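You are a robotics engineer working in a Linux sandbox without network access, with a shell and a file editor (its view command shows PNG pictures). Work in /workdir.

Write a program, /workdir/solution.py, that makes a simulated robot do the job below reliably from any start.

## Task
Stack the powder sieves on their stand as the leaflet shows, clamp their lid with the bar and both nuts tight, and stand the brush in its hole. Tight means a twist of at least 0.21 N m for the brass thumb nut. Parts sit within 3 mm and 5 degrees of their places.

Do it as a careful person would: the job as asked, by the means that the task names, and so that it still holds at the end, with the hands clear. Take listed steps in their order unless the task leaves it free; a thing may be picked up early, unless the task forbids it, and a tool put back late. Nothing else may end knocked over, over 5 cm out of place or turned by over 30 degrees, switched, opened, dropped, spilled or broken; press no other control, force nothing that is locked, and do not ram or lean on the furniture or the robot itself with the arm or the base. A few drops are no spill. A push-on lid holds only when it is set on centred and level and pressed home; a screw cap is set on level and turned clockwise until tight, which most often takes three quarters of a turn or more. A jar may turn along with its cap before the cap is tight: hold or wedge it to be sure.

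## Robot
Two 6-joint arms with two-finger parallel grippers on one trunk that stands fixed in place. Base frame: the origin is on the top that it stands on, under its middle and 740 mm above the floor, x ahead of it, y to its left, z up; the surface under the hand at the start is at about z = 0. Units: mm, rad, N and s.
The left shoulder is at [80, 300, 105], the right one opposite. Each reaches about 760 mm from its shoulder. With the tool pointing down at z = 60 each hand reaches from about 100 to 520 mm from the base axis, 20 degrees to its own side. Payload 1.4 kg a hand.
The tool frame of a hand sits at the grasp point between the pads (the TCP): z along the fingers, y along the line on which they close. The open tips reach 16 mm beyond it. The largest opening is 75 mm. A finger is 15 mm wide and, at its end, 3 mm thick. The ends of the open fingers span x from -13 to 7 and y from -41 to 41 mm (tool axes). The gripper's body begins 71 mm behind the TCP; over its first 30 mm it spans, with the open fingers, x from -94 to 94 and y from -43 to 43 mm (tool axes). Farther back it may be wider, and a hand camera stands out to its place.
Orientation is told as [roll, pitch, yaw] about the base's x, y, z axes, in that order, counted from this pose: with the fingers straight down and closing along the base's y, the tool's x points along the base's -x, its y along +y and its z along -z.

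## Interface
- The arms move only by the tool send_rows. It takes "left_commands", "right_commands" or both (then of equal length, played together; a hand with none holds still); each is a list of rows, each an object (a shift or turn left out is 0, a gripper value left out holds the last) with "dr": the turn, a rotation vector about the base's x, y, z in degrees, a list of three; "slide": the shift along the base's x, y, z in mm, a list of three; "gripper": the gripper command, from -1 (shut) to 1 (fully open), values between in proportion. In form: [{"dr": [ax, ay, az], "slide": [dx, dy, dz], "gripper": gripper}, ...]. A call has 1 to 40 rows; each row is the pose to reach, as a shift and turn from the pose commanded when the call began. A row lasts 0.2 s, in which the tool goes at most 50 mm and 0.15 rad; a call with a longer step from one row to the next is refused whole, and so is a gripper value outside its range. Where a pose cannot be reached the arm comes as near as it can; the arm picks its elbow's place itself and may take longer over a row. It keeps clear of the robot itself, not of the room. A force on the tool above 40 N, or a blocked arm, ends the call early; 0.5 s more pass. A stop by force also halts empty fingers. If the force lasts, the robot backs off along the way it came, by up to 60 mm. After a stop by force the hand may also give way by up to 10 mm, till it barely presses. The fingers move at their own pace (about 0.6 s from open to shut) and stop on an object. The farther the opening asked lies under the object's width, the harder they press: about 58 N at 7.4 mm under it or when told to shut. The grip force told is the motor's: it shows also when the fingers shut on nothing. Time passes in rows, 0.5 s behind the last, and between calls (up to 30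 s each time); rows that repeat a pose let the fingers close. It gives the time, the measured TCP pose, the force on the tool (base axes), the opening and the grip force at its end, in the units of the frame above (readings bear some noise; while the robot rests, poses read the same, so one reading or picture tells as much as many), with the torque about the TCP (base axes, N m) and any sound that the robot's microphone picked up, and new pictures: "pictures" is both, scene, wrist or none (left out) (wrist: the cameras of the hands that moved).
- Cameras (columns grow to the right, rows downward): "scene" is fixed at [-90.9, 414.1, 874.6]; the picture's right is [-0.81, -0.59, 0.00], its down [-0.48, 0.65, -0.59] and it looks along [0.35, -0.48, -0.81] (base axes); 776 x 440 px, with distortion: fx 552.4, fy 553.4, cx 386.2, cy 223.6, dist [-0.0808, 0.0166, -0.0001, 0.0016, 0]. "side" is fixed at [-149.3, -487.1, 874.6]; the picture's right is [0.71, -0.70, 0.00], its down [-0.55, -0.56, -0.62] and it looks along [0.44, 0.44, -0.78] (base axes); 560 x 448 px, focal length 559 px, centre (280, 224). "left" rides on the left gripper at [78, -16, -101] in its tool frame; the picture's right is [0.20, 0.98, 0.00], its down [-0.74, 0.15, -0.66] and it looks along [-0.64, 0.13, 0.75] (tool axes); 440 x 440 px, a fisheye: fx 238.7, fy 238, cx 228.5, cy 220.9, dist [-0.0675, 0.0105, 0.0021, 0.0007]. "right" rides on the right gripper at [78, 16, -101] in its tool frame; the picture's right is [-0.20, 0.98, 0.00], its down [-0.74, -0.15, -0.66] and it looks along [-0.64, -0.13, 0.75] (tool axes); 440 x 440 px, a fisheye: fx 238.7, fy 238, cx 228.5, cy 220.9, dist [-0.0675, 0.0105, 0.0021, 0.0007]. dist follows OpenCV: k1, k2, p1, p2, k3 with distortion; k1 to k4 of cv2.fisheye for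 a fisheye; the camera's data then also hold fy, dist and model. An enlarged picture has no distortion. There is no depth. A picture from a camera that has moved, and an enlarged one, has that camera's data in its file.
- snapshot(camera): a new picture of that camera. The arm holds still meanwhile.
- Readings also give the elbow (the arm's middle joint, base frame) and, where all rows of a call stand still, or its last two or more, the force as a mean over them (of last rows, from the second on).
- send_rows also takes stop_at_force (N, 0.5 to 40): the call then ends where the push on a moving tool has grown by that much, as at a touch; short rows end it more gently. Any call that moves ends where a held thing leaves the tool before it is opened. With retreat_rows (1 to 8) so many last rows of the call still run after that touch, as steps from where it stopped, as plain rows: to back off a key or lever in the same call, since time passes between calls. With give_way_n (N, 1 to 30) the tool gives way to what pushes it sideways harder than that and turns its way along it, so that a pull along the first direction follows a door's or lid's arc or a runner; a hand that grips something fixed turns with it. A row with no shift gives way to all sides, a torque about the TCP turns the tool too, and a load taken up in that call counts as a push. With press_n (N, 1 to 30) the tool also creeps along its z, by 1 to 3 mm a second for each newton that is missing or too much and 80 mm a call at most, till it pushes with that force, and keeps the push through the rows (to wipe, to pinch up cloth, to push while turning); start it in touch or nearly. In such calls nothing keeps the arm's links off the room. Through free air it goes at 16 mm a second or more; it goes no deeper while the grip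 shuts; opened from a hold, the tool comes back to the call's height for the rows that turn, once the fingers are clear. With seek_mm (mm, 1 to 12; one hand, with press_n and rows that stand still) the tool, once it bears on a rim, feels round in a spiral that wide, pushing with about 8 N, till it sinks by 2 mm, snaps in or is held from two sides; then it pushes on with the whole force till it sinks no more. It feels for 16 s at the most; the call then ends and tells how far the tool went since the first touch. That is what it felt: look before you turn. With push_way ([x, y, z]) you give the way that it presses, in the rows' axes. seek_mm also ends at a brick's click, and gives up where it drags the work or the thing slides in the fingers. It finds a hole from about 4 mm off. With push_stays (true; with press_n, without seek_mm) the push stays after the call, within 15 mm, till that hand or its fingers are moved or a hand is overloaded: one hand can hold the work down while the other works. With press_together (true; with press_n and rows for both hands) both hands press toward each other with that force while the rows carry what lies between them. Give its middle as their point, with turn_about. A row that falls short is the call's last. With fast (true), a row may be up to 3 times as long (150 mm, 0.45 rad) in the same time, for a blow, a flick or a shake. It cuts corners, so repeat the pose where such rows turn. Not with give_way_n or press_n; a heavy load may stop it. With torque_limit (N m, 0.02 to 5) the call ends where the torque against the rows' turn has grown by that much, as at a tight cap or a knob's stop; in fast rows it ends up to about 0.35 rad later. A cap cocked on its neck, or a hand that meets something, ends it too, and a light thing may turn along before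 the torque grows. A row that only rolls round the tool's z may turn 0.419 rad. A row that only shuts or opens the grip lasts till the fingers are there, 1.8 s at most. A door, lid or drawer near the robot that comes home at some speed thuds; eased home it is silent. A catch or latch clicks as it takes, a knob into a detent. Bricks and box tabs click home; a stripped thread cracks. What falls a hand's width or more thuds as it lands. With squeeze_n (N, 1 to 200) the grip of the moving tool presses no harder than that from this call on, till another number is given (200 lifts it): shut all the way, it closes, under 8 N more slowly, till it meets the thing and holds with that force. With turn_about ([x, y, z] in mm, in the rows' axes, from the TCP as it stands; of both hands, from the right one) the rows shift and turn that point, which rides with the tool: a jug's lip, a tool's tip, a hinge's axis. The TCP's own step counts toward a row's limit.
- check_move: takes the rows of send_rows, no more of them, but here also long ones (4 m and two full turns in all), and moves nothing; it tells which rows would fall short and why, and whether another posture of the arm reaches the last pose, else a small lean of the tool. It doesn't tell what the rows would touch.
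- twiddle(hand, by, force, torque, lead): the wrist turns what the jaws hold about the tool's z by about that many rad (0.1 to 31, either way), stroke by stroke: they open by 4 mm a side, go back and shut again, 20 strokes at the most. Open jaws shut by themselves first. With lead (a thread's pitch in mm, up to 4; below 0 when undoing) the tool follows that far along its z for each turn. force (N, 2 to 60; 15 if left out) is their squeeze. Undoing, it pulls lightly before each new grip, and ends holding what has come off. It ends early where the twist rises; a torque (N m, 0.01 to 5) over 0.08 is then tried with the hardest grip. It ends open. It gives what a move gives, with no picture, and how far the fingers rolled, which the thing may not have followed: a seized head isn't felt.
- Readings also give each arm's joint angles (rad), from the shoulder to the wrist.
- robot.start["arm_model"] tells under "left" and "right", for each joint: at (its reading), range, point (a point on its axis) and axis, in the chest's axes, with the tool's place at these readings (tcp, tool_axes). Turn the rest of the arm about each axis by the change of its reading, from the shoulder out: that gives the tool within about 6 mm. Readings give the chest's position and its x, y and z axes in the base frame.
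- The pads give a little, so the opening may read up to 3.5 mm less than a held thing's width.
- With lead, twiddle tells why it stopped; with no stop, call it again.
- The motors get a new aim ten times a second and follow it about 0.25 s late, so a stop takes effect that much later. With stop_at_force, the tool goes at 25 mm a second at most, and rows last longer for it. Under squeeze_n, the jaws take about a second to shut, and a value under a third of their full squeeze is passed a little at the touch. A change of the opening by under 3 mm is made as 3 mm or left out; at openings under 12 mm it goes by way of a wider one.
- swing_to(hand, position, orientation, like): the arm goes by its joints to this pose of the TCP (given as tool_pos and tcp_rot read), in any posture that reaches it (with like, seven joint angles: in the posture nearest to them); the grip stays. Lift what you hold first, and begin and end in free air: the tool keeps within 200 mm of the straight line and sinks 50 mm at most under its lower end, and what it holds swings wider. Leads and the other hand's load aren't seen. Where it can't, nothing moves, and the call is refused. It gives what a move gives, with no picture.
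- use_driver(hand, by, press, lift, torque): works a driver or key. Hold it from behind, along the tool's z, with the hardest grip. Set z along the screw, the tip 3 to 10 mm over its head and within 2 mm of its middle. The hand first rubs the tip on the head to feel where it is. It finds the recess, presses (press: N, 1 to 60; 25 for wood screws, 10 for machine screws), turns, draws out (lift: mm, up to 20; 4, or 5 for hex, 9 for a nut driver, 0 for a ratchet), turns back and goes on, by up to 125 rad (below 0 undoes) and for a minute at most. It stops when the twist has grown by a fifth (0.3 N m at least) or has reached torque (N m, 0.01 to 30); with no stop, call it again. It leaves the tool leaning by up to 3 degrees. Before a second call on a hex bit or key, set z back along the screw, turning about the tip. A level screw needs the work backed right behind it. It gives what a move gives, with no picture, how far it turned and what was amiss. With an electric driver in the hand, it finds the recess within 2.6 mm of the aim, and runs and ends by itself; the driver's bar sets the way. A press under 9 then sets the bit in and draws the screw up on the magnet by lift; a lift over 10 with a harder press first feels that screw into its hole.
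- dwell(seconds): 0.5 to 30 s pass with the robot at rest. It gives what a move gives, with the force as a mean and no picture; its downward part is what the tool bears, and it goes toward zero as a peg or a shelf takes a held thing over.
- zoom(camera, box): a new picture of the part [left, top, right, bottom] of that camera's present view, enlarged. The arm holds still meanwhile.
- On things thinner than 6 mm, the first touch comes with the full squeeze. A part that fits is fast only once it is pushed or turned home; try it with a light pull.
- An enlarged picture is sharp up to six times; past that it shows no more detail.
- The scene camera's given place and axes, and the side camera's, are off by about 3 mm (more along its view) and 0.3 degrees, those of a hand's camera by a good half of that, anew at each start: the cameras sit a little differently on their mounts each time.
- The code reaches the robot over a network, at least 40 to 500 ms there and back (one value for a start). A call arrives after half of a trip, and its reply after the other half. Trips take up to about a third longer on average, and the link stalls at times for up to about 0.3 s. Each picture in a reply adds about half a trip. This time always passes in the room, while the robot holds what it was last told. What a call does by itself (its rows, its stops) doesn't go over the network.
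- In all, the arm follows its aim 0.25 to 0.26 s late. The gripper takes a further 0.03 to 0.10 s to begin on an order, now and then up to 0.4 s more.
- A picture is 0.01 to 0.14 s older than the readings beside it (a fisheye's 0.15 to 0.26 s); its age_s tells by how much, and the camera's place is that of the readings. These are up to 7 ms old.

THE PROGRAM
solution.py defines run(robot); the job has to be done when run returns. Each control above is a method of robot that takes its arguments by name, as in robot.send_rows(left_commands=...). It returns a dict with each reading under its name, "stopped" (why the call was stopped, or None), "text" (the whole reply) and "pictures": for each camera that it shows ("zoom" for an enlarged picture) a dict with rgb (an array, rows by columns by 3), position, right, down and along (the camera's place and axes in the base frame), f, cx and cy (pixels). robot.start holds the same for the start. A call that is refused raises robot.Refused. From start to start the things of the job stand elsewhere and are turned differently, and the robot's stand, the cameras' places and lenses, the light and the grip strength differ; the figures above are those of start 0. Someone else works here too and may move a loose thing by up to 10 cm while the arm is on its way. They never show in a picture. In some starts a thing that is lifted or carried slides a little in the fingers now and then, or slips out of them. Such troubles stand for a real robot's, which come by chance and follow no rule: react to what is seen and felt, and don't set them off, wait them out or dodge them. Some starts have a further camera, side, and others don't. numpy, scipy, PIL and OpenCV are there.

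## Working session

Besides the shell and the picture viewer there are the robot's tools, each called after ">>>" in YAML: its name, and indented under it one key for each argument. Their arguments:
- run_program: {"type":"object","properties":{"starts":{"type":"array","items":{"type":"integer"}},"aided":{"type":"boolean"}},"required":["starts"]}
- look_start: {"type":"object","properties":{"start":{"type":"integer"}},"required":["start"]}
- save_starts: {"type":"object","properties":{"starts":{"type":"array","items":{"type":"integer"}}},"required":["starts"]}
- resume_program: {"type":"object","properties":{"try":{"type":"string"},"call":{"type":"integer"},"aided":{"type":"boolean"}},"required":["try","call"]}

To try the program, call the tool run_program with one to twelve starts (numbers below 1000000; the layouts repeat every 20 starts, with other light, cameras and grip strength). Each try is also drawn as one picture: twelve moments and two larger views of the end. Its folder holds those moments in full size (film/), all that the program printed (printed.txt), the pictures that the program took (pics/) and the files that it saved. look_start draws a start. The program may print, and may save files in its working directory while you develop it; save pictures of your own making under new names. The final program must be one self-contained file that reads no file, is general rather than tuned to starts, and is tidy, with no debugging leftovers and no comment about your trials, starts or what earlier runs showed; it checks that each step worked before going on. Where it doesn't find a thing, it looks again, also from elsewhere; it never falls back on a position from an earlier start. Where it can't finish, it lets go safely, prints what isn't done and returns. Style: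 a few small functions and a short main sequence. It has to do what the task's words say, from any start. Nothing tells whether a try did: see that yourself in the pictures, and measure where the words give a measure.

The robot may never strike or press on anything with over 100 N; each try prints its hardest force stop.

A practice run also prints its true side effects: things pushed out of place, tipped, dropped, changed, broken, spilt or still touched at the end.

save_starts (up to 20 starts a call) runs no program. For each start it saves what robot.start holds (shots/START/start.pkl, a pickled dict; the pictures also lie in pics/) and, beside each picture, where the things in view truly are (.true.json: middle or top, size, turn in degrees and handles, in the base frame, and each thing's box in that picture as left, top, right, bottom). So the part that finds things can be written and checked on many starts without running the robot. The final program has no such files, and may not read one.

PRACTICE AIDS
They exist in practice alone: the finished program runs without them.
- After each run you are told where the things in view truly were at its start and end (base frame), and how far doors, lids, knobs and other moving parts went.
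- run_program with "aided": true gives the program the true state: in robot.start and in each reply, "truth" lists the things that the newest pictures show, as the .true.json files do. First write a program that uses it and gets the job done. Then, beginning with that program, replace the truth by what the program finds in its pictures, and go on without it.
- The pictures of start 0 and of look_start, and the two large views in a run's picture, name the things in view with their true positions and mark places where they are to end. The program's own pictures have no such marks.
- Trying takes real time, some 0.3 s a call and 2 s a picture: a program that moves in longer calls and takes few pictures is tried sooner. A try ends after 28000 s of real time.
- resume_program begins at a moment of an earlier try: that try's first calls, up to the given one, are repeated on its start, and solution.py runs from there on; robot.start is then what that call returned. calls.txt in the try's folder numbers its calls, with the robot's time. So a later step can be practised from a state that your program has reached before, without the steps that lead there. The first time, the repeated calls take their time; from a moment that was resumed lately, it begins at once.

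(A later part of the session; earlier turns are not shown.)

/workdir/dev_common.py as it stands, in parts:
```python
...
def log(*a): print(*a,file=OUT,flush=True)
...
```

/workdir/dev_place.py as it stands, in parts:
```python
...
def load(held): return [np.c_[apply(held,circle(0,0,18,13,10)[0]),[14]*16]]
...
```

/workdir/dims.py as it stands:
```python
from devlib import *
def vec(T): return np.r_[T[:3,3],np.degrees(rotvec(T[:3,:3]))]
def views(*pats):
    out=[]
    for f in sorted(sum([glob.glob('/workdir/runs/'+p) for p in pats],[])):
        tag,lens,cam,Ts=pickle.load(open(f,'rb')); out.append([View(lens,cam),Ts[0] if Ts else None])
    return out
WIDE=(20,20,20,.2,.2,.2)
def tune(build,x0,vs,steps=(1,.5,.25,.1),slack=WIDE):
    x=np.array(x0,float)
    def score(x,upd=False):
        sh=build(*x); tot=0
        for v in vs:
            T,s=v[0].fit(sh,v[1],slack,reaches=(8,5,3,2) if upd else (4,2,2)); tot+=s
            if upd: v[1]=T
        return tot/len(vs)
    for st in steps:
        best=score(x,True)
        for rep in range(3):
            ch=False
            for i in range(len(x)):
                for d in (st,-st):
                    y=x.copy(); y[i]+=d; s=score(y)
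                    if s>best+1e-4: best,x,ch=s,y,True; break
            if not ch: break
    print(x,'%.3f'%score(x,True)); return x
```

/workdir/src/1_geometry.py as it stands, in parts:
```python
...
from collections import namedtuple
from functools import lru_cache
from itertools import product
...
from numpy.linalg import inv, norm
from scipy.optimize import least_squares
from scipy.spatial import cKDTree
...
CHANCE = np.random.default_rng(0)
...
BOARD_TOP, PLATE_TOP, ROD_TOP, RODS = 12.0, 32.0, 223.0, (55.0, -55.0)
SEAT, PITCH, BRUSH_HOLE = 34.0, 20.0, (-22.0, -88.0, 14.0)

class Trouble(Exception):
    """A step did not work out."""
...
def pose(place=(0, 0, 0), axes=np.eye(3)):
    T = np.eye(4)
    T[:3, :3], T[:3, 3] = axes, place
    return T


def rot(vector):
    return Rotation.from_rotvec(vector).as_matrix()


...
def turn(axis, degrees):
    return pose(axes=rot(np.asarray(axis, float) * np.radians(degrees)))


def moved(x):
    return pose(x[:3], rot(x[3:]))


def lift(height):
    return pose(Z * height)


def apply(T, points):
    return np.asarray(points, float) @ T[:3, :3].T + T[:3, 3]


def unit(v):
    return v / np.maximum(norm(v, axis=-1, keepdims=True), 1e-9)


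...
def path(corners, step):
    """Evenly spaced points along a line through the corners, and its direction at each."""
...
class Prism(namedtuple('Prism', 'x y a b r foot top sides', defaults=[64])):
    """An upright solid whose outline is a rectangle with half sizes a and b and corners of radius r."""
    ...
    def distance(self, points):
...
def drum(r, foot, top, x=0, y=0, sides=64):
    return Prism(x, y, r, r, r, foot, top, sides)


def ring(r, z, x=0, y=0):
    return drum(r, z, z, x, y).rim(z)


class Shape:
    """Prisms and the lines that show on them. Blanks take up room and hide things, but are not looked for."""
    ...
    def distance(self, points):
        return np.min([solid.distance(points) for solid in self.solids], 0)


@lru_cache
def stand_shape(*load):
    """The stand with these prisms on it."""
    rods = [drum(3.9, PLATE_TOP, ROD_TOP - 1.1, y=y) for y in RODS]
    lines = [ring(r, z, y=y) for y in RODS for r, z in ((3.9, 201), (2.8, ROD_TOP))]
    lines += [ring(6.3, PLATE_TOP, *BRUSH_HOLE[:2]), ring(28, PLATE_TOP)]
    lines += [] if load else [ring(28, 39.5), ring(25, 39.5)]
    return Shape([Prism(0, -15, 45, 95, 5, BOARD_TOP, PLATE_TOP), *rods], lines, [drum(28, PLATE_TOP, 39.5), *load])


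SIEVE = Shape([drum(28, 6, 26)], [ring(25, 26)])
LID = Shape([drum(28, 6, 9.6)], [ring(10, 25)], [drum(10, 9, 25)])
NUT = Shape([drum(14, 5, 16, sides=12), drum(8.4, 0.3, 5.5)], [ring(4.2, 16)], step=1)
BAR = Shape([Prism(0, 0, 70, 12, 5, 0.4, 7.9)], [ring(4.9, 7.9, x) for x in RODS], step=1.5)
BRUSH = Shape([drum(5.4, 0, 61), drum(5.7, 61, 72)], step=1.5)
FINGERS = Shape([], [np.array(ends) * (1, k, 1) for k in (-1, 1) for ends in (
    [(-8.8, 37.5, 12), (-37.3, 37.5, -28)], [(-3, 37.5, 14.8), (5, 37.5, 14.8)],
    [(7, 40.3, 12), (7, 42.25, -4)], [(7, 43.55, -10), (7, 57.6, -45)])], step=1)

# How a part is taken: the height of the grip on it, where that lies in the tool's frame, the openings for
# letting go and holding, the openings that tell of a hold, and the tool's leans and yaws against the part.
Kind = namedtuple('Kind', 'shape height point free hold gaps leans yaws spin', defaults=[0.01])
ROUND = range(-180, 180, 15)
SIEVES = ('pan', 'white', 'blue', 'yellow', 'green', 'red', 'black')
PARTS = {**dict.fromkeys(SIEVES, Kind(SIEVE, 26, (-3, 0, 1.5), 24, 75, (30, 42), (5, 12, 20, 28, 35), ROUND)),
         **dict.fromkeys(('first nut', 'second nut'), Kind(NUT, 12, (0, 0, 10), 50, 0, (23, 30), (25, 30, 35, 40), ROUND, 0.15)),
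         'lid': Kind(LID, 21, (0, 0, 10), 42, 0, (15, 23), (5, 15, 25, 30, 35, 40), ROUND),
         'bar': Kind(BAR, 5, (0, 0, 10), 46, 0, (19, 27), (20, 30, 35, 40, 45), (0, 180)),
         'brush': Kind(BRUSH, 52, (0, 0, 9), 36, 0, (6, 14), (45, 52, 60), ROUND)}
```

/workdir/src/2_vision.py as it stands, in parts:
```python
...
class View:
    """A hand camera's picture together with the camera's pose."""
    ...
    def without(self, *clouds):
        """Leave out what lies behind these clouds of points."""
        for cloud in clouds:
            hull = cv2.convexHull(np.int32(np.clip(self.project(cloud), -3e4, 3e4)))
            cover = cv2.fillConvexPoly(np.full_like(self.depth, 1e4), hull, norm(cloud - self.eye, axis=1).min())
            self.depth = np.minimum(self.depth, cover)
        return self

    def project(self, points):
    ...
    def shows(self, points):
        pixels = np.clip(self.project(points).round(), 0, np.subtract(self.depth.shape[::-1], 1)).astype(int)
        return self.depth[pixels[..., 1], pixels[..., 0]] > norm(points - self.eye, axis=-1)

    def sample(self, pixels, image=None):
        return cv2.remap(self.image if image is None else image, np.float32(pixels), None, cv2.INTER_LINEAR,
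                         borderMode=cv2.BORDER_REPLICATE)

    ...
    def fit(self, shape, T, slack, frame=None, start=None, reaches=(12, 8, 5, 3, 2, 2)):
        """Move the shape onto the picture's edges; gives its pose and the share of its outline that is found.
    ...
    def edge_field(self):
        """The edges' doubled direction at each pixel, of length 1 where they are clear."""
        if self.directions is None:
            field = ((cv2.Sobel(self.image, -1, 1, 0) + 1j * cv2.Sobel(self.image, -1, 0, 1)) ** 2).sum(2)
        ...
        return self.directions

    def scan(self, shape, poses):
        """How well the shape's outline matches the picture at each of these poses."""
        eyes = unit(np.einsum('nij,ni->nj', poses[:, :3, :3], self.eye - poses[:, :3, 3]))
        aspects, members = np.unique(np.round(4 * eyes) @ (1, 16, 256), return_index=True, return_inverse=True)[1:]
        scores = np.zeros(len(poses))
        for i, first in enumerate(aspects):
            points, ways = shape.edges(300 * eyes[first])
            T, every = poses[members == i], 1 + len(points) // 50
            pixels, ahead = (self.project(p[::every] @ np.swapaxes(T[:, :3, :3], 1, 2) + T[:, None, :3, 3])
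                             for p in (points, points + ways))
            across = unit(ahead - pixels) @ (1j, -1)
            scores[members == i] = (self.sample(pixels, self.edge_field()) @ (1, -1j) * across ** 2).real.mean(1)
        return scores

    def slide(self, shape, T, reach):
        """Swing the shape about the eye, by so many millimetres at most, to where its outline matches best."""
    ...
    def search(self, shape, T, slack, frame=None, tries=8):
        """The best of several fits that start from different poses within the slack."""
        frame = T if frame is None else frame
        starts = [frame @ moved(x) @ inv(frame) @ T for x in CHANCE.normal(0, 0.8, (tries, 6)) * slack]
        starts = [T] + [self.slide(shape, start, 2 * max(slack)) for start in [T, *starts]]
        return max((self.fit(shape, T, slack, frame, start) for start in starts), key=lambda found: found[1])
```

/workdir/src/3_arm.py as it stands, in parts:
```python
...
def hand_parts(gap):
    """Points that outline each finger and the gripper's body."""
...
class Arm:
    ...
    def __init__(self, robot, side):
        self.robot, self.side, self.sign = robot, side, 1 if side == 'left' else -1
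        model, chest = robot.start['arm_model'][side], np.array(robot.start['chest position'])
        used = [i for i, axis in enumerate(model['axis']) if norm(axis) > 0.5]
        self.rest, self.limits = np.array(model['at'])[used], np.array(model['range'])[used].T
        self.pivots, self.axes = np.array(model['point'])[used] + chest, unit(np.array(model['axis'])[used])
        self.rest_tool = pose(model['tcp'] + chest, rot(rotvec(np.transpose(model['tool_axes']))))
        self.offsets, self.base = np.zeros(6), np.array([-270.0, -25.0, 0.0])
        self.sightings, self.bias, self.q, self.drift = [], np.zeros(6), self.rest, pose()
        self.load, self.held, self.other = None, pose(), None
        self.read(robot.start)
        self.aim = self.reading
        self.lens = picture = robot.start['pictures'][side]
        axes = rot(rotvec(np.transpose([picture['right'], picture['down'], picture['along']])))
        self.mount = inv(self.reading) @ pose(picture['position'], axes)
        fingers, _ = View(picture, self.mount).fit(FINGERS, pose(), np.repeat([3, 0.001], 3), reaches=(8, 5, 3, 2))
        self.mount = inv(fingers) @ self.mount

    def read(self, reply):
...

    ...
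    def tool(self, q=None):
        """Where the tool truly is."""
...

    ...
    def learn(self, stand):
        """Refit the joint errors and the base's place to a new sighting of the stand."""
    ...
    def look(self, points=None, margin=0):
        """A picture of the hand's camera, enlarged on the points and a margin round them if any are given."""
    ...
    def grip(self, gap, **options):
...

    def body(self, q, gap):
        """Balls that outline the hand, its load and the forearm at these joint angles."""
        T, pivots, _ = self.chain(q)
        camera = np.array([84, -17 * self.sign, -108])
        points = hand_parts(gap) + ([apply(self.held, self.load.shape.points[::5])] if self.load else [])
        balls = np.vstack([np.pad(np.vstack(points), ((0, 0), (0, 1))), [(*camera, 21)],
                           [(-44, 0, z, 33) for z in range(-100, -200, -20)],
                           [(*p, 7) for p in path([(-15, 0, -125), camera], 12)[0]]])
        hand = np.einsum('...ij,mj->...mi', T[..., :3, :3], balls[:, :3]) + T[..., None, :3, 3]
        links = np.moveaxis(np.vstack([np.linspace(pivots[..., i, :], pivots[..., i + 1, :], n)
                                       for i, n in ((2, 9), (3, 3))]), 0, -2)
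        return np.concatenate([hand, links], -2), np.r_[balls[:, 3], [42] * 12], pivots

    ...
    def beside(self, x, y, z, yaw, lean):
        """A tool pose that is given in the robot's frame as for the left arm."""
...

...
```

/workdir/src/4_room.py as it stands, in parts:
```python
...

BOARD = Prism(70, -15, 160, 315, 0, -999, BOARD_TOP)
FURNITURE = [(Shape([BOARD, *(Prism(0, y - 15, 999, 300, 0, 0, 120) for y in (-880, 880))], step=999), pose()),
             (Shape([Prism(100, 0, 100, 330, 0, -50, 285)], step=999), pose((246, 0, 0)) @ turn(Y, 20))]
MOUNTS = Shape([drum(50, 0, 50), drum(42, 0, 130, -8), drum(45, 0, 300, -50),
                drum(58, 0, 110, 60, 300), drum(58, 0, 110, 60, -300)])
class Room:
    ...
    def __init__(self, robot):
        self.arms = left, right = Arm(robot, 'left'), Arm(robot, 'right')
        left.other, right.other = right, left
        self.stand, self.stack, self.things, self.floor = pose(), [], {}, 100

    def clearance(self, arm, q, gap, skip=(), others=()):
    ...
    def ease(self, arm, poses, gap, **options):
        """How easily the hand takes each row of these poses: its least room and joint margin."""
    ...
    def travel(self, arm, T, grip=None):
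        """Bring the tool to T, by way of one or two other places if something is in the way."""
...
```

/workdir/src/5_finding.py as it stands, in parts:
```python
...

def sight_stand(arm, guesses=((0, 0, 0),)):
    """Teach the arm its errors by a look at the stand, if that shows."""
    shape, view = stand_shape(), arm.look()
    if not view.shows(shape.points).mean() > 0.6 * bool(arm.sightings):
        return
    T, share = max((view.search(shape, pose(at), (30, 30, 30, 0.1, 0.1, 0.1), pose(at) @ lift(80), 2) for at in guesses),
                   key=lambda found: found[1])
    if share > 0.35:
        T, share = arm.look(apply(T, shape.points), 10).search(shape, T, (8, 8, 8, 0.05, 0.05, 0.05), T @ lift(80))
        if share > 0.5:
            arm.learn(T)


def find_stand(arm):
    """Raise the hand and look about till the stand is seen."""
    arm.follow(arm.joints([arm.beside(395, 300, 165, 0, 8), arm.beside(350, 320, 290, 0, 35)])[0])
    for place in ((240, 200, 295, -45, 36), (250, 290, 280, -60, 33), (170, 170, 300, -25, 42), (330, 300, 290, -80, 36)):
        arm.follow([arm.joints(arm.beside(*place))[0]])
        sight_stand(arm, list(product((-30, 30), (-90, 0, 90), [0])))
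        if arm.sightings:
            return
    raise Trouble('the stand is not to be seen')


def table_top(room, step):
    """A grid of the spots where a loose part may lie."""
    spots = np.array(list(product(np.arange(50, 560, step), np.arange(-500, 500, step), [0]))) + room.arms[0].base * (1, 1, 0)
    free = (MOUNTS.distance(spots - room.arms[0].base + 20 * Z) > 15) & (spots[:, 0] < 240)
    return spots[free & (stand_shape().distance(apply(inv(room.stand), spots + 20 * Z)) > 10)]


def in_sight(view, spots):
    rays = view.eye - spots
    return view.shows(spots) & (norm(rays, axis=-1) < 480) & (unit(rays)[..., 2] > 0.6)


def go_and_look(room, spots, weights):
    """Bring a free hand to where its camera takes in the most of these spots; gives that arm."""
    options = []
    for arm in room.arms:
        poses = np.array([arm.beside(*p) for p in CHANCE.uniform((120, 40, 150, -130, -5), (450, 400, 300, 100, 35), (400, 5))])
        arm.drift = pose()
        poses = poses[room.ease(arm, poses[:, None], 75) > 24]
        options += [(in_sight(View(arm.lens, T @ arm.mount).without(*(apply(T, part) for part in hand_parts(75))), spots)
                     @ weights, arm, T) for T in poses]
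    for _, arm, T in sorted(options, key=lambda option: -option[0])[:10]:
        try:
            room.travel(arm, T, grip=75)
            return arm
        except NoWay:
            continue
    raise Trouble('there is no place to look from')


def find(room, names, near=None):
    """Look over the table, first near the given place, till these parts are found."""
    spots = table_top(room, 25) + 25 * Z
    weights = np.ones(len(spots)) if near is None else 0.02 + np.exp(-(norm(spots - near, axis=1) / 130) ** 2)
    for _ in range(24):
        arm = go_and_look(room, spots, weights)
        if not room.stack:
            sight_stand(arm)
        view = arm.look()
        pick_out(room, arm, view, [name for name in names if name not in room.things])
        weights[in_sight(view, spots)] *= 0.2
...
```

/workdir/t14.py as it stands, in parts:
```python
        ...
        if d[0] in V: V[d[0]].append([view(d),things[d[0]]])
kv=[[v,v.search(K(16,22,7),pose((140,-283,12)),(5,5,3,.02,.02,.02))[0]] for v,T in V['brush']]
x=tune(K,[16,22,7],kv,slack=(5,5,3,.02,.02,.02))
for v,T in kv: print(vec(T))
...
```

View /workdir/v/m.jpg

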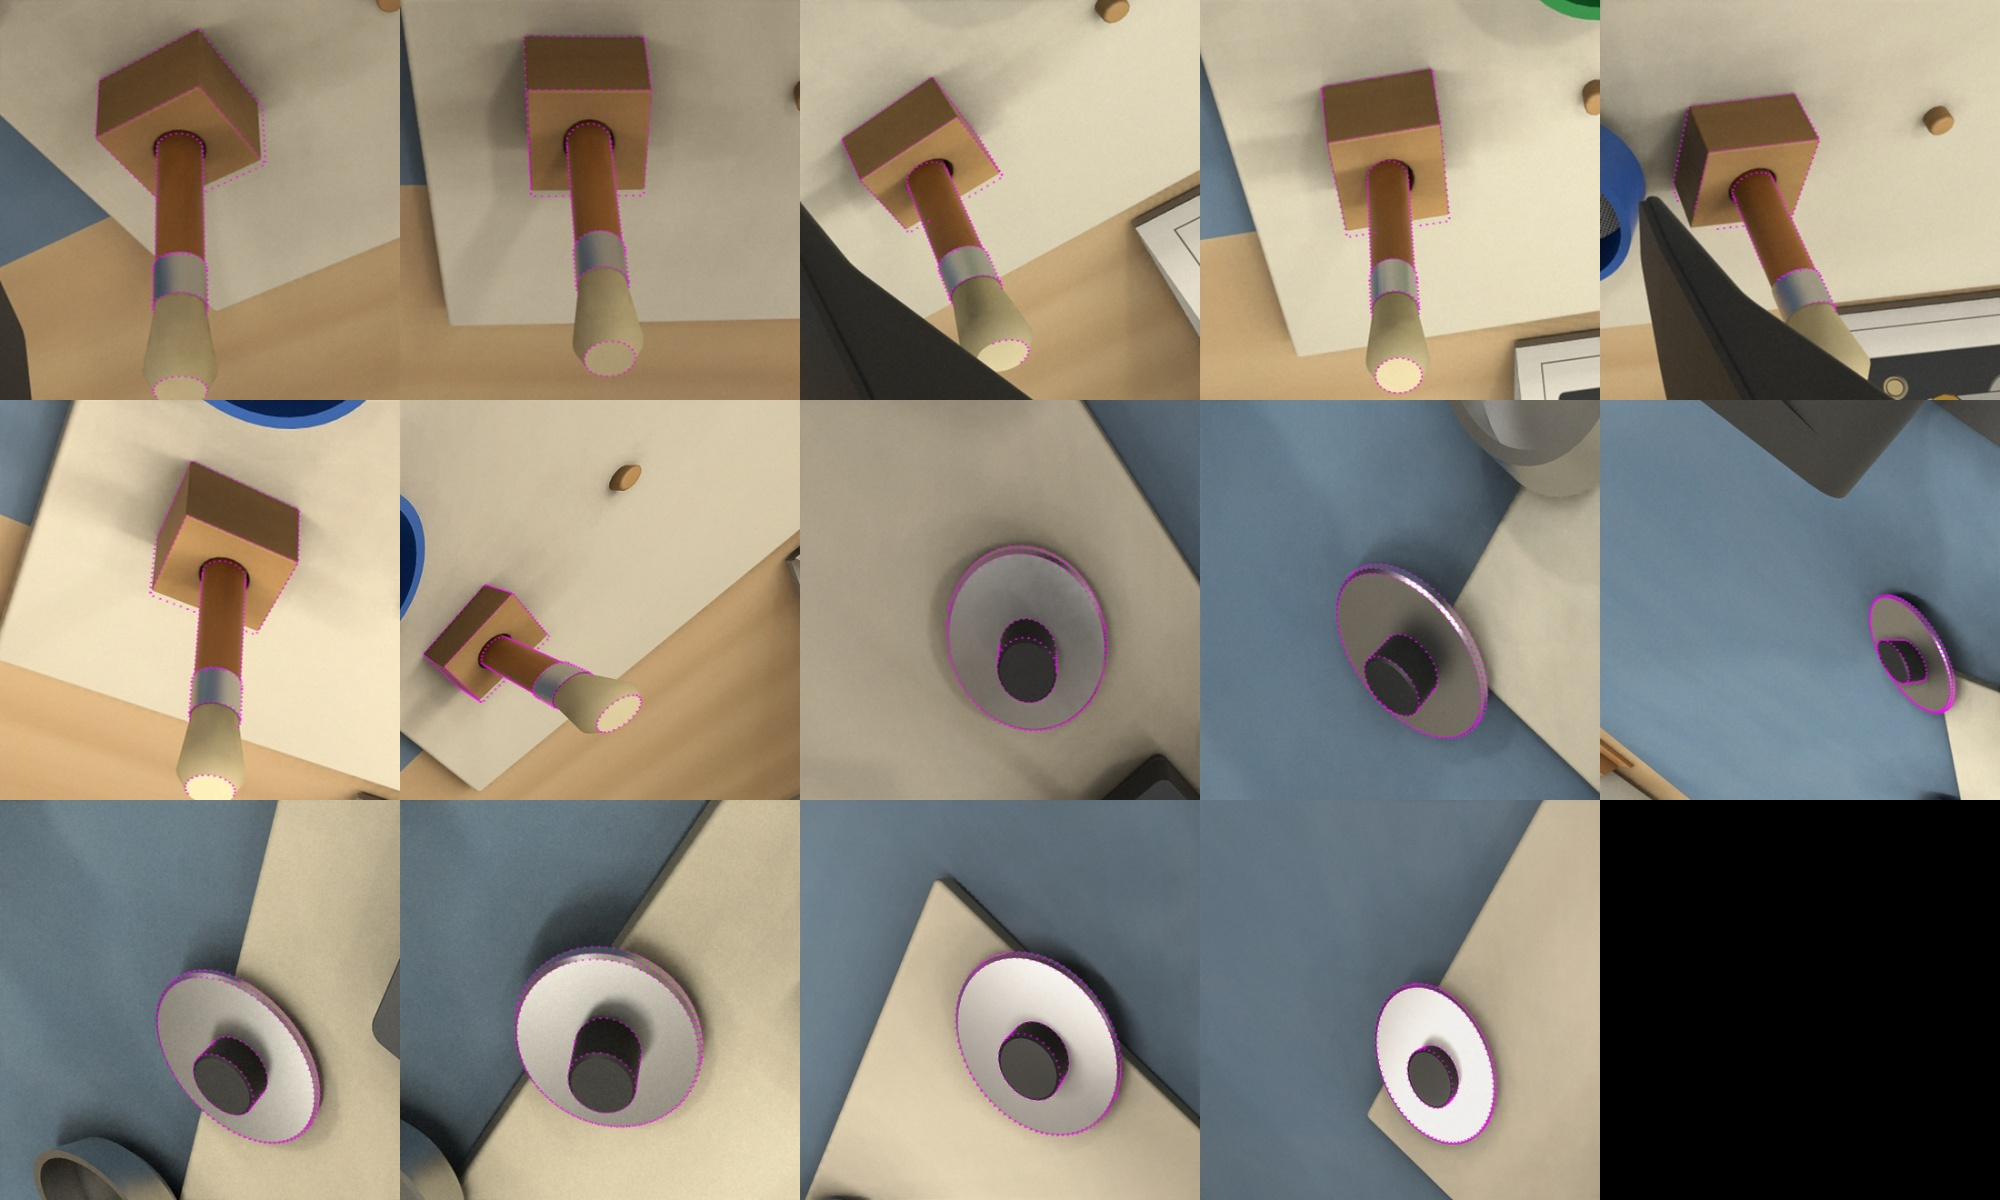

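```bash
cd /workdir && sed -i 's/K(16,22,7)/K(15,22,6.5)/; s/\[16,22,7\]/[15,22,6.5]/; s/^lv=.*//; s/^z=tune.*//; s/^ims.*//; s/^cv2.imw.*//' t14.py && python3 t14.py
```

```text
[16.15 21.9   7.55] 0.708
[ 136.1  -290.25    6.88   -0.5     0.24    0.11]
[ 134.77 -286.19    4.76   -0.54    0.9    -0.53]
[ 137.09 -290.21    4.78   -0.16   -0.01    0.25]
[ 140.59 -288.4     7.55   -0.4    -0.1    -0.18]
[ 144.83 -283.39    8.98   -1.07   -0.42   -0.03]
[ 143.23 -284.35    7.45   -0.46    0.27   -0.01]
[ 142.48 -289.56    5.22   -1.36   -0.31   -0.32]
58 8 0.46854434409559803
58 10 0.4705490605053077
58 12 0.5091995328844711
62 8 0.517951336311242
62 10 0.5274587435762069
62 12 0.5667613940693966
66 8 0.4700498128793767
66 10 0.4473560979655701
66 12 0.44399208772739984
[ 6.   61.35 73.6   6.45  6.15] 0.732
[-1.29  0.06 -0.18  0.74  1.58 -0.06]
[-0.74 -0.02  0.03 -0.06  0.68  0.03]
[-0.22  0.23  0.04  2.63 -3.19  0.01]
[ 0.07  0.25  0.02  2.79 -3.98  0.02]
[-0.25  0.09  0.01 -0.48  0.95 -0.02]
[-0.9  -0.08 -0.06 -0.17  1.    0.04]
[-0.53  0.1   0.16  0.36  0.82 -0.01]
```

```bash
cd /workdir && python3 - <<'EOF'
s=open('src/1_geometry.py').read()
a=s.index('@lru_cache\ndef stand_shape')
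s=s[:a]+'''@lru_cache
def stand_shape(*load):
    """The stand with these prisms on it. The sieves among them are looked for as long as the stack is open."""
    rods = [drum(3.9, PLATE_TOP, ROD_TOP - 1.1, y=y) for y in RODS]
    lines = [ring(r, z, y=y) for y in RODS for r, z in ((3.9, 201), (2.8, ROD_TOP))]
    lines += [ring(6.3, PLATE_TOP, *BRUSH_HOLE[:2]), ring(28, PLATE_TOP)]
    lines += [] if load else [ring(28, 39.5), ring(25, 39.5)]
    shown, unseen = (load, ()) if len(load) <= len(SIEVES) else ((), load)
    return Shape([PLATE, *rods, *shown], lines, [drum(28, PLATE_TOP, 39.5), *unseen])


BOARD, PLATE = Prism(70, -15, 160, 315, 0, -999, BOARD_TOP), Prism(0, -15, 45, 95, 5, BOARD_TOP, PLATE_TOP)
SIEVE = Shape([drum(28, 6, 26)], [ring(25, 26)])
LID = Shape([drum(27.9, 5.8, 8.8), drum(9.9, 9.8, 24.9)], [ring(27, 10)], [drum(23.5, 0, 6), drum(26.8, 6, 10)])
NUT = Shape([drum(14, 5, 16, sides=12), drum(8.4, 0.3, 5.5)], [ring(4.2, 16)], step=1)
BAR = Shape([Prism(0, 0, 70, 12, 5, 0.4, 7.9)], [ring(4.9, 7.9, x) for x in RODS], step=1.5)
BRUSH = Shape([drum(5.9, 0, 61), drum(6.4, 61, 73)], [ring(6.1, 97)], [drum(6.1, 73, 97)], step=1.5)
FINGERS = Shape([], [np.array(ends) * (1, k, 1) for k in (-1, 1) for ends in (
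    [(-8.8, 37.5, 12), (-37.3, 37.5, -28)], [(-3, 37.5, 14.8), (5, 37.5, 14.8)],
    [(7, 40.3, 12), (7, 42.25, -4)], [(7, 43.55, -10), (7, 57.6, -45)])], step=1)

# How a part is taken: the height of the grip on it, where that lies in the tool's frame, the openings for
# letting go and holding, the openings that tell of a hold, and the tool's leans and yaws against the part.
Grip = namedtuple('Grip', 'height point free hold gaps leans yaws')
ROUND = range(-180, 180, 15)
FROM_WITHIN = Grip(26, (-3, 0, 1.5), 24, 75, (30, 42), (5, 12, 20, 28, 35), ROUND)
BY_KNOB = Grip(21, (0, 0, 10), 42, 0, (15, 23), (5, 15, 25, 30, 35, 40), ROUND)
BY_FLATS = Grip(12, (0, 0, 10), 46, 0, (23, 30), (25, 30, 35, 40), ROUND)
BY_SIDES = Grip(5, (0, 0, 10), 46, 0, (19, 27), (20, 30, 35, 40, 45), (0, 180))
BY_HANDLE = Grip(46, (-1, 0, 11), 36, 0, (7, 17), (45, 50, 55), ROUND)

# How a part goes to its goal: the offsets that it passes, the height from which it is lowered, the tool's
# yaws there, the points that have to line up, and the prisms that stand for it afterwards.
Route = namedtuple('Route', 'goal way hover yaws keys prisms')
FRONT, MIDDLE = range(-60, 61, 15), [(0, 0, 0)]


def onto_stack(level, *prisms):
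    way = [(x, 0, 18) for x in (-85, -55, -28, 0)]
    return Route(lift(SEAT + PITCH * level), way, 9, FRONT, MIDDLE, prisms)


# A part: its shape, how far its turn is in doubt, a patch on it (x points to the eye) and that patch's colour
# against the board's, its grip and its route.
Part = namedtuple('Part', 'shape spin patch colour grip route')
WALLS = {'pan': (0.37, 0.38, 0.41), 'white': (0.68, 0.69, 0.71), 'blue': (0.05, 0.16, 0.39), 'yellow': (0.6, 0.45, 0.01),
         'green': (0.05, 0.28, 0.12), 'red': (0.38, 0.05, 0.03), 'black': (0.04, 0.04, 0.04)}
SIEVES, NUTS = tuple(WALLS), ('left nut', 'right nut')
PARTS = {name: Part(SIEVE, 0.01, ring(25, 21)[20:44], WALLS[name], FROM_WITHIN,
                    onto_stack(k, drum(28, 40 + PITCH * k, 60 + PITCH * k))) for k, name in enumerate(SIEVES)}
PARTS['lid'] = Part(LID, 0.01, ring(6, 25), (0.29, 0.3, 0.33), BY_KNOB, onto_stack(7, drum(28, 180, 184), drum(10, 184, 200)))
PARTS['bar'] = Part(BAR, 0.05, ring(8, 8), (0.73, 0.74, 0.77), BY_SIDES, Route(
    lift(200), [(0, 0, 55), (0, 0, 33)], 27, (-90, 90), [(x, 0, 0) for x in RODS], [Prism(0, 0, 12, 70, 5, 200, 208)]))
for nut, y in zip(NUTS, RODS):
    PARTS[nut] = Part(NUT, 0.15, ring(9, 16), (0.72, 0.55, 0.17), BY_FLATS, Route(
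        pose((0, y, THREAD_TOP)), [(0, 0, 40), (0, 0, 18)], 11, ROUND, MIDDLE, [drum(14, 210, 231, y=y)]))
PARTS['brush'] = Part(BRUSH, 0.01, path([(5.9, 0, 30), (5.9, 0, 58)], 2)[0], (0.55, 0.31, 0.14), BY_HANDLE, Route(
    pose(BRUSH_HOLE), [(0, 0, 55), (0, 0, 29)], 21, ROUND, MIDDLE, [drum(8.5, 14, 111, *BRUSH_HOLE[:2])]))
'''
s=s.replace("SEAT, PITCH, BRUSH_HOLE = 34.0, 20.0, (-22.0, -88.0, 14.0)","SEAT, PITCH, THREAD_TOP, BRUSH_HOLE = 34.0, 20.0, 215.0, (-22.0, -88.0, 14.0)")
open('src/1_geometry.py','w').write(s)

s=open('src/2_vision.py').read()
s=s.replace('''            across = unit(ahead - pixels) @ (1j, -1)
            scores[members == i] = (self.sample(pixels, self.edge_field()) @ (1, -1j) * across ** 2).real.mean(1)
''','''            match = (self.sample(pixels, self.edge_field()) @ (1, -1j) * (unit(ahead - pixels) @ (1j, -1)) ** 2).real
            halves = (points - points.mean(0))[::every] @ np.transpose([X, -X, Y, -Y]) > 0
            scores[members == i] = (match @ halves / np.maximum(halves.sum(0), 1)).min(1)
''').replace('''"""How well the shape's outline matches the picture at each of these poses."""''','''"""How well the worst half of the shape's outline matches the picture at each of these poses."""''')
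a=s.index("        starts = [frame @ moved(x)")
s=s[:a]+'''        best = self.fit(shape, T, slack, frame)
        for x in np.vstack([np.zeros(6), CHANCE.normal(0, 0.8, (tries, 6)) * slack]):
            start = self.slide(shape, frame @ moved(x) @ inv(frame) @ T, 2 * max(slack))
            best = max(best, self.fit(shape, T, slack, frame, start), key=lambda found: found[1])
            if best[1] > 0.75:
                break
        return best

    def tint(self, part, T, white):
        """The colour of the part's patch against the given white."""
        x, y, _ = apply(inv(T), self.eye)
        pixels = self.project(apply(T @ turn(Z, np.degrees(np.arctan2(y, x))), part.patch))
        return np.percentile(self.sample(pixels[None])[0], 35, axis=0) / white
'''
open('src/2_vision.py','w').write(s)

s=open('src/4_room.py').read()
s=s.replace("BOARD = Prism(70, -15, 160, 315, 0, -999, BOARD_TOP)\n","")
s=s.replace("        self.stand, self.stack, self.things, self.floor = pose(), [], {}, 100\n","        self.stand, self.stack, self.floor = pose(), [], 100\n        self.loose, self.things, self.tints = list(PARTS), {}, {}\n")
open('src/4_room.py','w').write(s)
s=open('src/3_arm.py').read()
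s=s.replace("self.load, self.held, self.other = None, pose(), None","self.load, self.held, self.other, self.white = None, pose(), None, np.array([205, 190, 165])")
s=s.replace("apply(self.held, self.load.shape.points[::5])","apply(self.held, PARTS[self.load].shape.points[::5])")
open('src/3_arm.py','w').write(s)

s=open('src/5_finding.py').read()
a=s.index('def table_top')
s=s[:a]+'''def table_top(room, step):
    """A grid of the spots where a loose part may lie."""
    base = room.arms[0].base * (1, 1, 0)
    spots = np.array(list(product(np.arange(50, 560, step), np.arange(-500, 500, step), [0]))) + base
    return spots[(MOUNTS.distance(spots - base + 20 * Z) > 15) & (spots[:, 0] < 240)
                 & (stand_shape().distance(apply(inv(room.stand), spots + 45 * Z)) > 10)]


def resting(room, spots, yaws):
    """The poses in which a part may lie at these spots: flat, or tipped over the board's edge."""
    beyond, *beside = (BOARD.distance(spots + step - 99 * Z) for step in (0, X, Y))
    hinges, edge = unit(np.c_[beyond - beside[1], beside[0] - beyond, 0 * beyond]), abs(beyond - 12) < 30
    on_plate = PLATE.distance(apply(inv(room.stand), spots + 22 * Z)) < 0
    places = [spots + np.outer(np.where(on_plate, PLATE_TOP, BOARD_TOP * (beyond < 5)), Z), *[spots[edge] + 8 * Z] * 2]
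    poses = np.tile(pose(), (sum(map(len, places)), 1, 1))
    poses[:, :3, 3], poses[:, :3, :3] = np.vstack(places), rot(np.vstack([0 * hinges, 0.25 * hinges[edge], 0.47 * hinges[edge]]))
    return np.vstack([poses @ turn(Z, yaw) for yaw in yaws])


def in_sight(view, spots, tools=pose()):
    """Which spots show well in the view, when it is carried along with these poses."""
    rays = (tools @ view.camera)[..., None, :3, 3] - spots
    seen = view.shows((spots - tools[..., None, :3, 3]) @ tools[..., :3, :3])
    return seen & (norm(rays, axis=-1) < 460) & (unit(rays)[..., 2] > 0.6)


def go_and_look(room, spots, weights):
    """Bring a hand to where its camera takes in the most of these spots; gives that arm."""
    options = []
    for arm in room.arms:
        arm.drift = pose()
        tools = arm.tool(CHANCE.uniform((-1.4, -0.9, 0.5, 0.7, 0.9, -1.9), (1.4, 0.8, 2, 1.48, 2.24, 1.9), (5000, 6)))
        x, y, z = (tools[:, :3, 3] - arm.base).T
        tools = tools[(x > 90) & (abs(y * arm.sign - 220) < 220) & (abs(z - 240) < 100) & ((tools @ arm.mount)[:, 2, 2] < -0.5)]
        cover = in_sight(View(arm.lens, arm.mount).without(*hand_parts(75)), spots, tools) @ weights
        best = np.argsort(-cover)[:60]
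        options += [(cover[i], arm, tools[i]) for i in best[room.ease(arm, tools[best, None], 75) > 8]]
    for _, arm, T in sorted(options, key=lambda option: -option[0])[:20]:
        with suppress(NoWay):
            room.travel(arm, T, grip=75, room=25)
            return arm
    raise Trouble('there is no place to look from')


def mismatch(name, shape, tint):
    """How ill a shape and colour suit the part; under 1 it may be that part."""
    error = np.log((tint + 0.05) / np.add(PARTS[name].colour, 0.05))
    return np.hypot(error.mean() / 0.7, norm(error - error.mean()) / 0.5) + 9 * (shape is not PARTS[name].shape)


def candidates(room, arm, view, part):
    """Poses at which the picture seems to show a new part of this shape."""
    spots = table_top(room, 4)
    poses = resting(room, spots[in_sight(view, spots + 25 * Z)], [0] if part.grip.yaws is ROUND else range(0, 180, 10))
    scores = view.scan(part.shape, poses)
    for _ in range(10):
        if not scores.max(initial=0) > 0.15:
            return
        T = poses[scores.argmax()]
        scores[norm(poses[:, :3, 3] - T[:3, 3], axis=1) < 22] = 0
        T, share = view.fit(part.shape, T, (5, 5, 5, 0.06, 0.06, 2 * part.spin), reaches=(4, 3, 2, 2))
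        if share > 0.35 and min(mismatch(name, part.shape, view.tint(part, T, arm.white)) for name in room.loose) < 1.3:
            yield T


def pick_out(room, arm, view):
    """Name the new parts that show in the view, each after a closer look."""
    board = table_top(room, 15) + BOARD_TOP * Z
    board = board[(BOARD.distance(board - 99 * Z) < -15) & view.shows(board)]
    if len(board) > 40:
        arm.white = np.percentile(view.sample(view.project(board)[None])[0], 60, axis=0)
    found = [(T, PARTS[name].shape, room.tints[name]) for name, T in room.things.items()]
    for part in {PARTS[name].shape: PARTS[name] for name in room.loose if name not in room.things}.values():
        for T in candidates(room, arm, view, part):
            if all(shape.distance(apply(inv(other) @ T, part.shape.points.mean(0))) > 8 for other, shape, _ in found):
                close = arm.look(apply(T, part.shape.points), 14)
                T, share = close.search(part.shape, T, (5, 5, 5, 0.06, 0.06, part.spin), tries=4)
                if share > SURE[part.shape]:
                    found.append((T, part.shape, close.tint(part, T, arm.white)))
    costs = np.reshape([[mismatch(name, *look) for name in room.loose] for _, *look in found], (-1, len(room.loose)))
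    pairs = [(room.loose[j], found[i]) for i, j in zip(*linear_sum_assignment(np.minimum(costs, 1))) if costs[i, j] < 1]
    room.things, room.tints = ({name: entry[k] for name, entry in pairs} for k in (0, 2))


def find(room, near=None):
    """Look over the table, first near the given place, till all loose parts are found."""
    spots = table_top(room, 30) + 25 * Z
    weights = np.ones(len(spots)) if near is None else 0.02 + np.exp(-(norm((spots - near)[:, :2], axis=1) / 130) ** 2)
    for _ in range(30):
        if len(room.things) == len(room.loose):
            return
        arm = go_and_look(room, spots, weights)
        view = arm.look()
        if near is None and view.shows(stand_shape().points).mean() > 0.7:
            sight_stand(arm, view)
            view = arm.look()
        pick_out(room, arm, view)
        weights[in_sight(view, spots)] *= 0.15
    raise Trouble('not found: ' + ', '.join(name for name in room.loose if name not in room.things))
'''
a=s.index('def sight_stand'); b=s.index('def find_stand')
s=s[:a]+'''SURE = {SIEVE: 0.62, LID: 0.58, NUT: 0.55, BAR: 0.65, BRUSH: 0.42}


def sight_stand(arm, view, guesses=((0, 0, 0),), doubt=1):
    """Teach the arm its errors by a look at the stand, if that shows."""
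    shape, slack = stand_shape(), np.repeat([10, 0.035], 3)
    T, share = max((view.search(shape, pose(at), doubt * slack, pose(at) @ lift(80), 2) for at in guesses),
                   key=lambda found: found[1])
    if share > 0.35:
        T, share = arm.look(apply(T, shape.points), 10).search(shape, T, slack, T @ lift(80))
        if share > 0.5:
            arm.learn(T)


'''+s[b:]
s=s.replace("sight_stand(arm, list(product((-30, 30), (-90, 0, 90), [0])))","sight_stand(arm, arm.look(), list(product((-30, 30), (-90, 0, 90), [0])), 3)")
open('src/5_finding.py','w').write(s)
s=open('src/1_geometry.py').read()
s=s.replace("from functools import","from contextlib import suppress\nfrom functools import").replace("import least_squares","import least_squares, linear_sum_assignment")
open('src/1_geometry.py','w').write(s)
EOF
mv src/6_handling.py v/6_handling_old.py
cat > t15.py <<'EOF'
from devlib import *
import sys,time
def view(d):
    v=View(d[2],d[3]); v.depth=d[4].astype(np.float32); return v
class A: pass
NM={SIEVE:'sieve',LID:'lid',NUT:'nut',BAR:'bar',BRUSH:'brush'}
for f in sys.argv[1:]:
    S,things,DATA=pickle.load(open(f+'/data.pkl','rb'))
    things={{'first nut':'left nut','second nut':'right nut'}.get(n,n):T for n,T in things.items()}
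    room=A(); a=A(); a.base=-S; room.arms=[a]; room.stand=pose(); room.loose=list(PARTS); a.white=np.array([205,190,165])
    for k,d in enumerate(DATA):
        if d[0]!='wide': continue
        v=view(d); t0=time.time()
        board = table_top(room, 15) + BOARD_TOP * Z
        board = board[(BOARD.distance(board - 99 * Z) < -15) & v.shows(board)]
        if len(board) > 40: a.white = np.percentile(v.sample(v.project(board)[None])[0], 60, axis=0)
        vis=[n for n,T in things.items() if in_sight(v,T[None,:3,3]+13*Z)[0]]; got=[]; false=[]
        for n in('pan','lid','left nut','bar','brush'):
            for T in candidates(room,a,v,PARTS[n]):
                m=min(things,key=lambda m:norm((things[m]-T)[:3,3])); dd=norm((things[m]-T)[:3,3])
                if PARTS[m].shape is PARTS[n].shape and dd<18: got.append(m)
                else: false.append(NM[PARTS[n].shape]+('@'+m if dd<40 else ''))
        print(f[-6:],k,'got',len(got),'missed',[n for n in vis if n not in got],'false',false,'%.1fs'%(time.time()-t0))
EOF
python3 t15.py runs/027_start*
```

```text
start0 0 got 7 missed [] false ['lid@black', 'lid@green', 'lid@white', 'lid@white', 'bar', 'bar', 'bar', 'bar', 'bar', 'bar', 'bar', 'bar'] 2.7s
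start0 7 got 6 missed ['lid'] false ['sieve@black', 'sieve@right nut', 'sieve@right nut', 'lid@blue', 'lid@green', 'lid@black', 'bar@right nut', 'bar@right nut', 'bar@right nut', 'bar'] 2.6s
start0 13 got 0 missed [] false [] 1.2s
start0 14 got 3 missed [] false ['sieve@green', 'sieve@lid', 'lid@green'] 2.8s
start0 17 got 4 missed [] false ['lid@yellow', 'lid@white', 'bar', 'bar', 'bar@bar'] 2.9s
start0 22 got 5 missed [] false ['sieve@black', 'sieve@green', 'sieve', 'sieve', 'lid@blue', 'lid@green', 'lid@black', 'lid', 'bar', 'bar'] 2.4s
start0 25 got 2 missed [] false ['lid@red', 'lid@white', 'lid@yellow', 'brush@red'] 1.9s
start0 27 got 0 missed ['bar'] false ['sieve', 'bar', 'bar', 'bar'] 1.5s
start0 28 got 4 missed [] false ['sieve@green', 'sieve', 'sieve', 'lid@blue', 'lid@green'] 2.3s
start0 29 got 3 missed ['brush'] false ['sieve@lid', 'lid@green', 'lid@blue', 'bar'] 1.8s
start0 30 got 4 missed [] false ['sieve@black', 'lid@white', 'bar', 'bar@bar', 'bar'] 2.5s
start0 31 got 4 missed ['brush'] false ['sieve@lid', 'sieve@green', 'sieve', 'lid@pan', 'lid@green', 'lid@blue', 'lid@green', 'bar@brush', 'brush@brush'] 2.3s
start4 0 got 4 missed ['brush'] false ['lid@pan', 'bar'] 3.2s
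start4 5 got 4 missed [] false ['sieve', 'sieve', 'lid@black', 'lid@yellow', 'bar', 'bar', 'bar', 'bar@bar', 'bar', 'bar', 'bar'] 2.6s
start4 10 got 4 missed [] false ['sieve@yellow', 'sieve@black', 'lid@red', 'lid@black', 'lid@yellow', 'bar'] 2.9s
start4 14 got 4 missed ['brush'] false ['sieve', 'sieve', 'sieve', 'sieve', 'lid@green', 'lid@blue', 'bar', 'bar', 'bar', 'bar', 'bar', 'bar', 'bar', 'bar', 'bar'] 2.6s
start4 18 got 2 missed [] false ['lid@yellow', 'bar@bar', 'bar@bar', 'bar', 'bar'] 2.3s
start4 20 got 5 missed [] false ['sieve@green', 'sieve@lid', 'sieve@blue', 'sieve', 'lid@pan', 'lid@red', 'lid@green', 'lid@blue', 'nut@brush', 'bar'] 2.8s
start4 24 got 5 missed [] false ['sieve', 'sieve', 'sieve', 'sieve', 'sieve', 'lid@black', 'lid@yellow', 'bar', 'bar', 'bar', 'bar', 'bar', 'bar', 'bar', 'bar'] 2.3s
start4 27 got 3 missed [] false ['sieve@black', 'sieve@yellow', 'sieve', 'lid@black', 'lid@yellow', 'lid@white', 'bar', 'bar', 'bar'] 2.1s
start4 28 got 1 missed ['brush'] false ['sieve@blue', 'sieve', 'sieve', 'sieve', 'lid@blue', 'bar', 'bar', 'bar', 'bar'] 1.9s
start4 29 got 0 missed [] false [] 1.5s
start4 30 got 2 missed [] false ['sieve@lid'] 1.9s
start4 31 got 3 missed [] false ['sieve@green', 'sieve', 'sieve', 'lid@green', 'bar', 'bar', 'bar', 'bar', 'bar', 'bar', 'bar', 'bar', 'bar', 'bar'] 1.9s
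start4 33 got 3 missed [] false ['sieve@green', 'sieve', 'lid@red', 'lid@pan', 'lid@pan'] 2.6s
start4 35 got 2 missed [] false ['lid@blue'] 1.3s
start4 36 got 3 missed [] false ['lid@white', 'bar@bar', 'bar', 'bar@bar', 'bar', 'bar', 'bar'] 2.4s
start6 0 got 2 missed [] false ['lid@blue'] 2.7s
start6 3 got 4 missed ['left nut'] false ['sieve@green', 'sieve', 'sieve', 'sieve', 'lid@green', 'lid@black', 'bar', 'bar', 'bar', 'bar', 'bar', 'bar', 'bar', 'bar', 'bar'] 2.5s
start6 9 got 3 missed ['black'] false ['sieve@yellow', 'lid@red', 'lid@yellow', 'bar@bar', 'bar@bar', 'bar@bar', 'bar'] 2.4s
start6 13 got 5 missed [] false ['sieve@lid', 'sieve@green', 'sieve', 'sieve', 'sieve', 'lid@pan', 'lid@green', 'bar', 'bar', 'bar', 'bar', 'bar', 'bar@brush', 'bar', 'bar', 'bar', 'bar'] 2.9s
start6 19 got 1 missed [] false ['bar', 'bar', 'bar', 'bar', 'bar', 'bar'] 1.6s
start6 20 got 6 missed [] false ['sieve@lid', 'sieve@green', 'lid@white', 'lid@green', 'lid@pan', 'bar@right nut'] 2.4s
start6 23 got 6 missed ['left nut', 'right nut'] false ['sieve@green', 'sieve@yellow', 'lid@green', 'lid@yellow', 'lid@black', 'lid@yellow', 'nut@right nut', 'bar@green', 'bar', 'bar', 'bar', 'bar', 'bar'] 3.4s
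start6 27 got 3 missed [] false ['lid@black', 'lid@white', 'bar@bar', 'bar@bar', 'bar@bar'] 2.5s
start8 0 got 5 missed [] false ['sieve@lid', 'lid@blue', 'lid@pan', 'lid@pan', 'bar', 'bar', 'bar', 'bar'] 4.5s
start8 4 got 6 missed [] false ['sieve', 'sieve', 'lid@black', 'lid@green', 'bar', 'bar', 'bar', 'bar', 'bar', 'bar'] 3.4s
start8 11 got 2 missed [] false ['lid@blue'] 3.4s
start8 14 got 7 missed [] false ['sieve@green', 'lid@green', 'lid@black', 'lid@yellow', 'bar', 'bar', 'bar', 'bar@bar', 'bar@bar'] 3.9s
start8 21 got 1 missed [] false ['sieve@black', 'lid@black', 'bar', 'bar', 'bar'] 2.8s
start8 22 got 3 missed [] false ['sieve@lid', 'sieve@blue', 'sieve', 'sieve@pan', 'lid@blue', 'lid@pan', 'lid@pan'] 3.7s
start8 24 got 4 missed [] false ['lid@black', 'lid@white', 'lid@white', 'bar', 'bar', 'bar', 'bar', 'bar@bar', 'bar@bar', 'bar'] 3.4s
start8 26 got 2 missed [] false ['sieve@black', 'sieve', 'lid@black', 'lid@red', 'bar', 'bar', 'bar'] 2.6s
start8 27 got 1 missed ['brush'] false ['sieve@green', 'sieve', 'sieve', 'lid@blue', 'bar', 'bar', 'bar', 'bar', 'bar', 'bar'] 3.0s
start8 28 got 1 missed [] false ['sieve@blue', 'lid@blue', 'bar'] 2.1s
start8 29 got 4 missed [] false ['sieve', 'sieve', 'lid@yellow', 'lid@black', 'bar', 'bar', 'bar', 'bar', 'bar', 'bar', 'bar@bar', 'bar'] 3.1s
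start8 30 got 4 missed ['brush'] false ['sieve@lid', 'sieve', 'sieve', 'sieve', 'sieve', 'bar', 'bar', 'bar', 'bar', 'bar'] 4.1s
start8 33 got 3 missed [] false ['sieve@lid', 'lid@pan', 'lid@pan', 'bar'] 3.0s
start8 34 got 5 missed [] false ['lid@black', 'bar@bar', 'bar@bar', 'bar@bar', 'bar@bar'] 2.8s
start8 36 got 2 missed [] false ['sieve@lid', 'sieve@blue', 'sieve@pan', 'lid@pan', 'lid@pan', 'bar', 'bar', 'bar', 'bar'] 3.7s
start8 37 got 0 missed ['red'] false ['sieve@black', 'sieve', 'lid@red', 'lid@black', 'bar'] 2.7s
```

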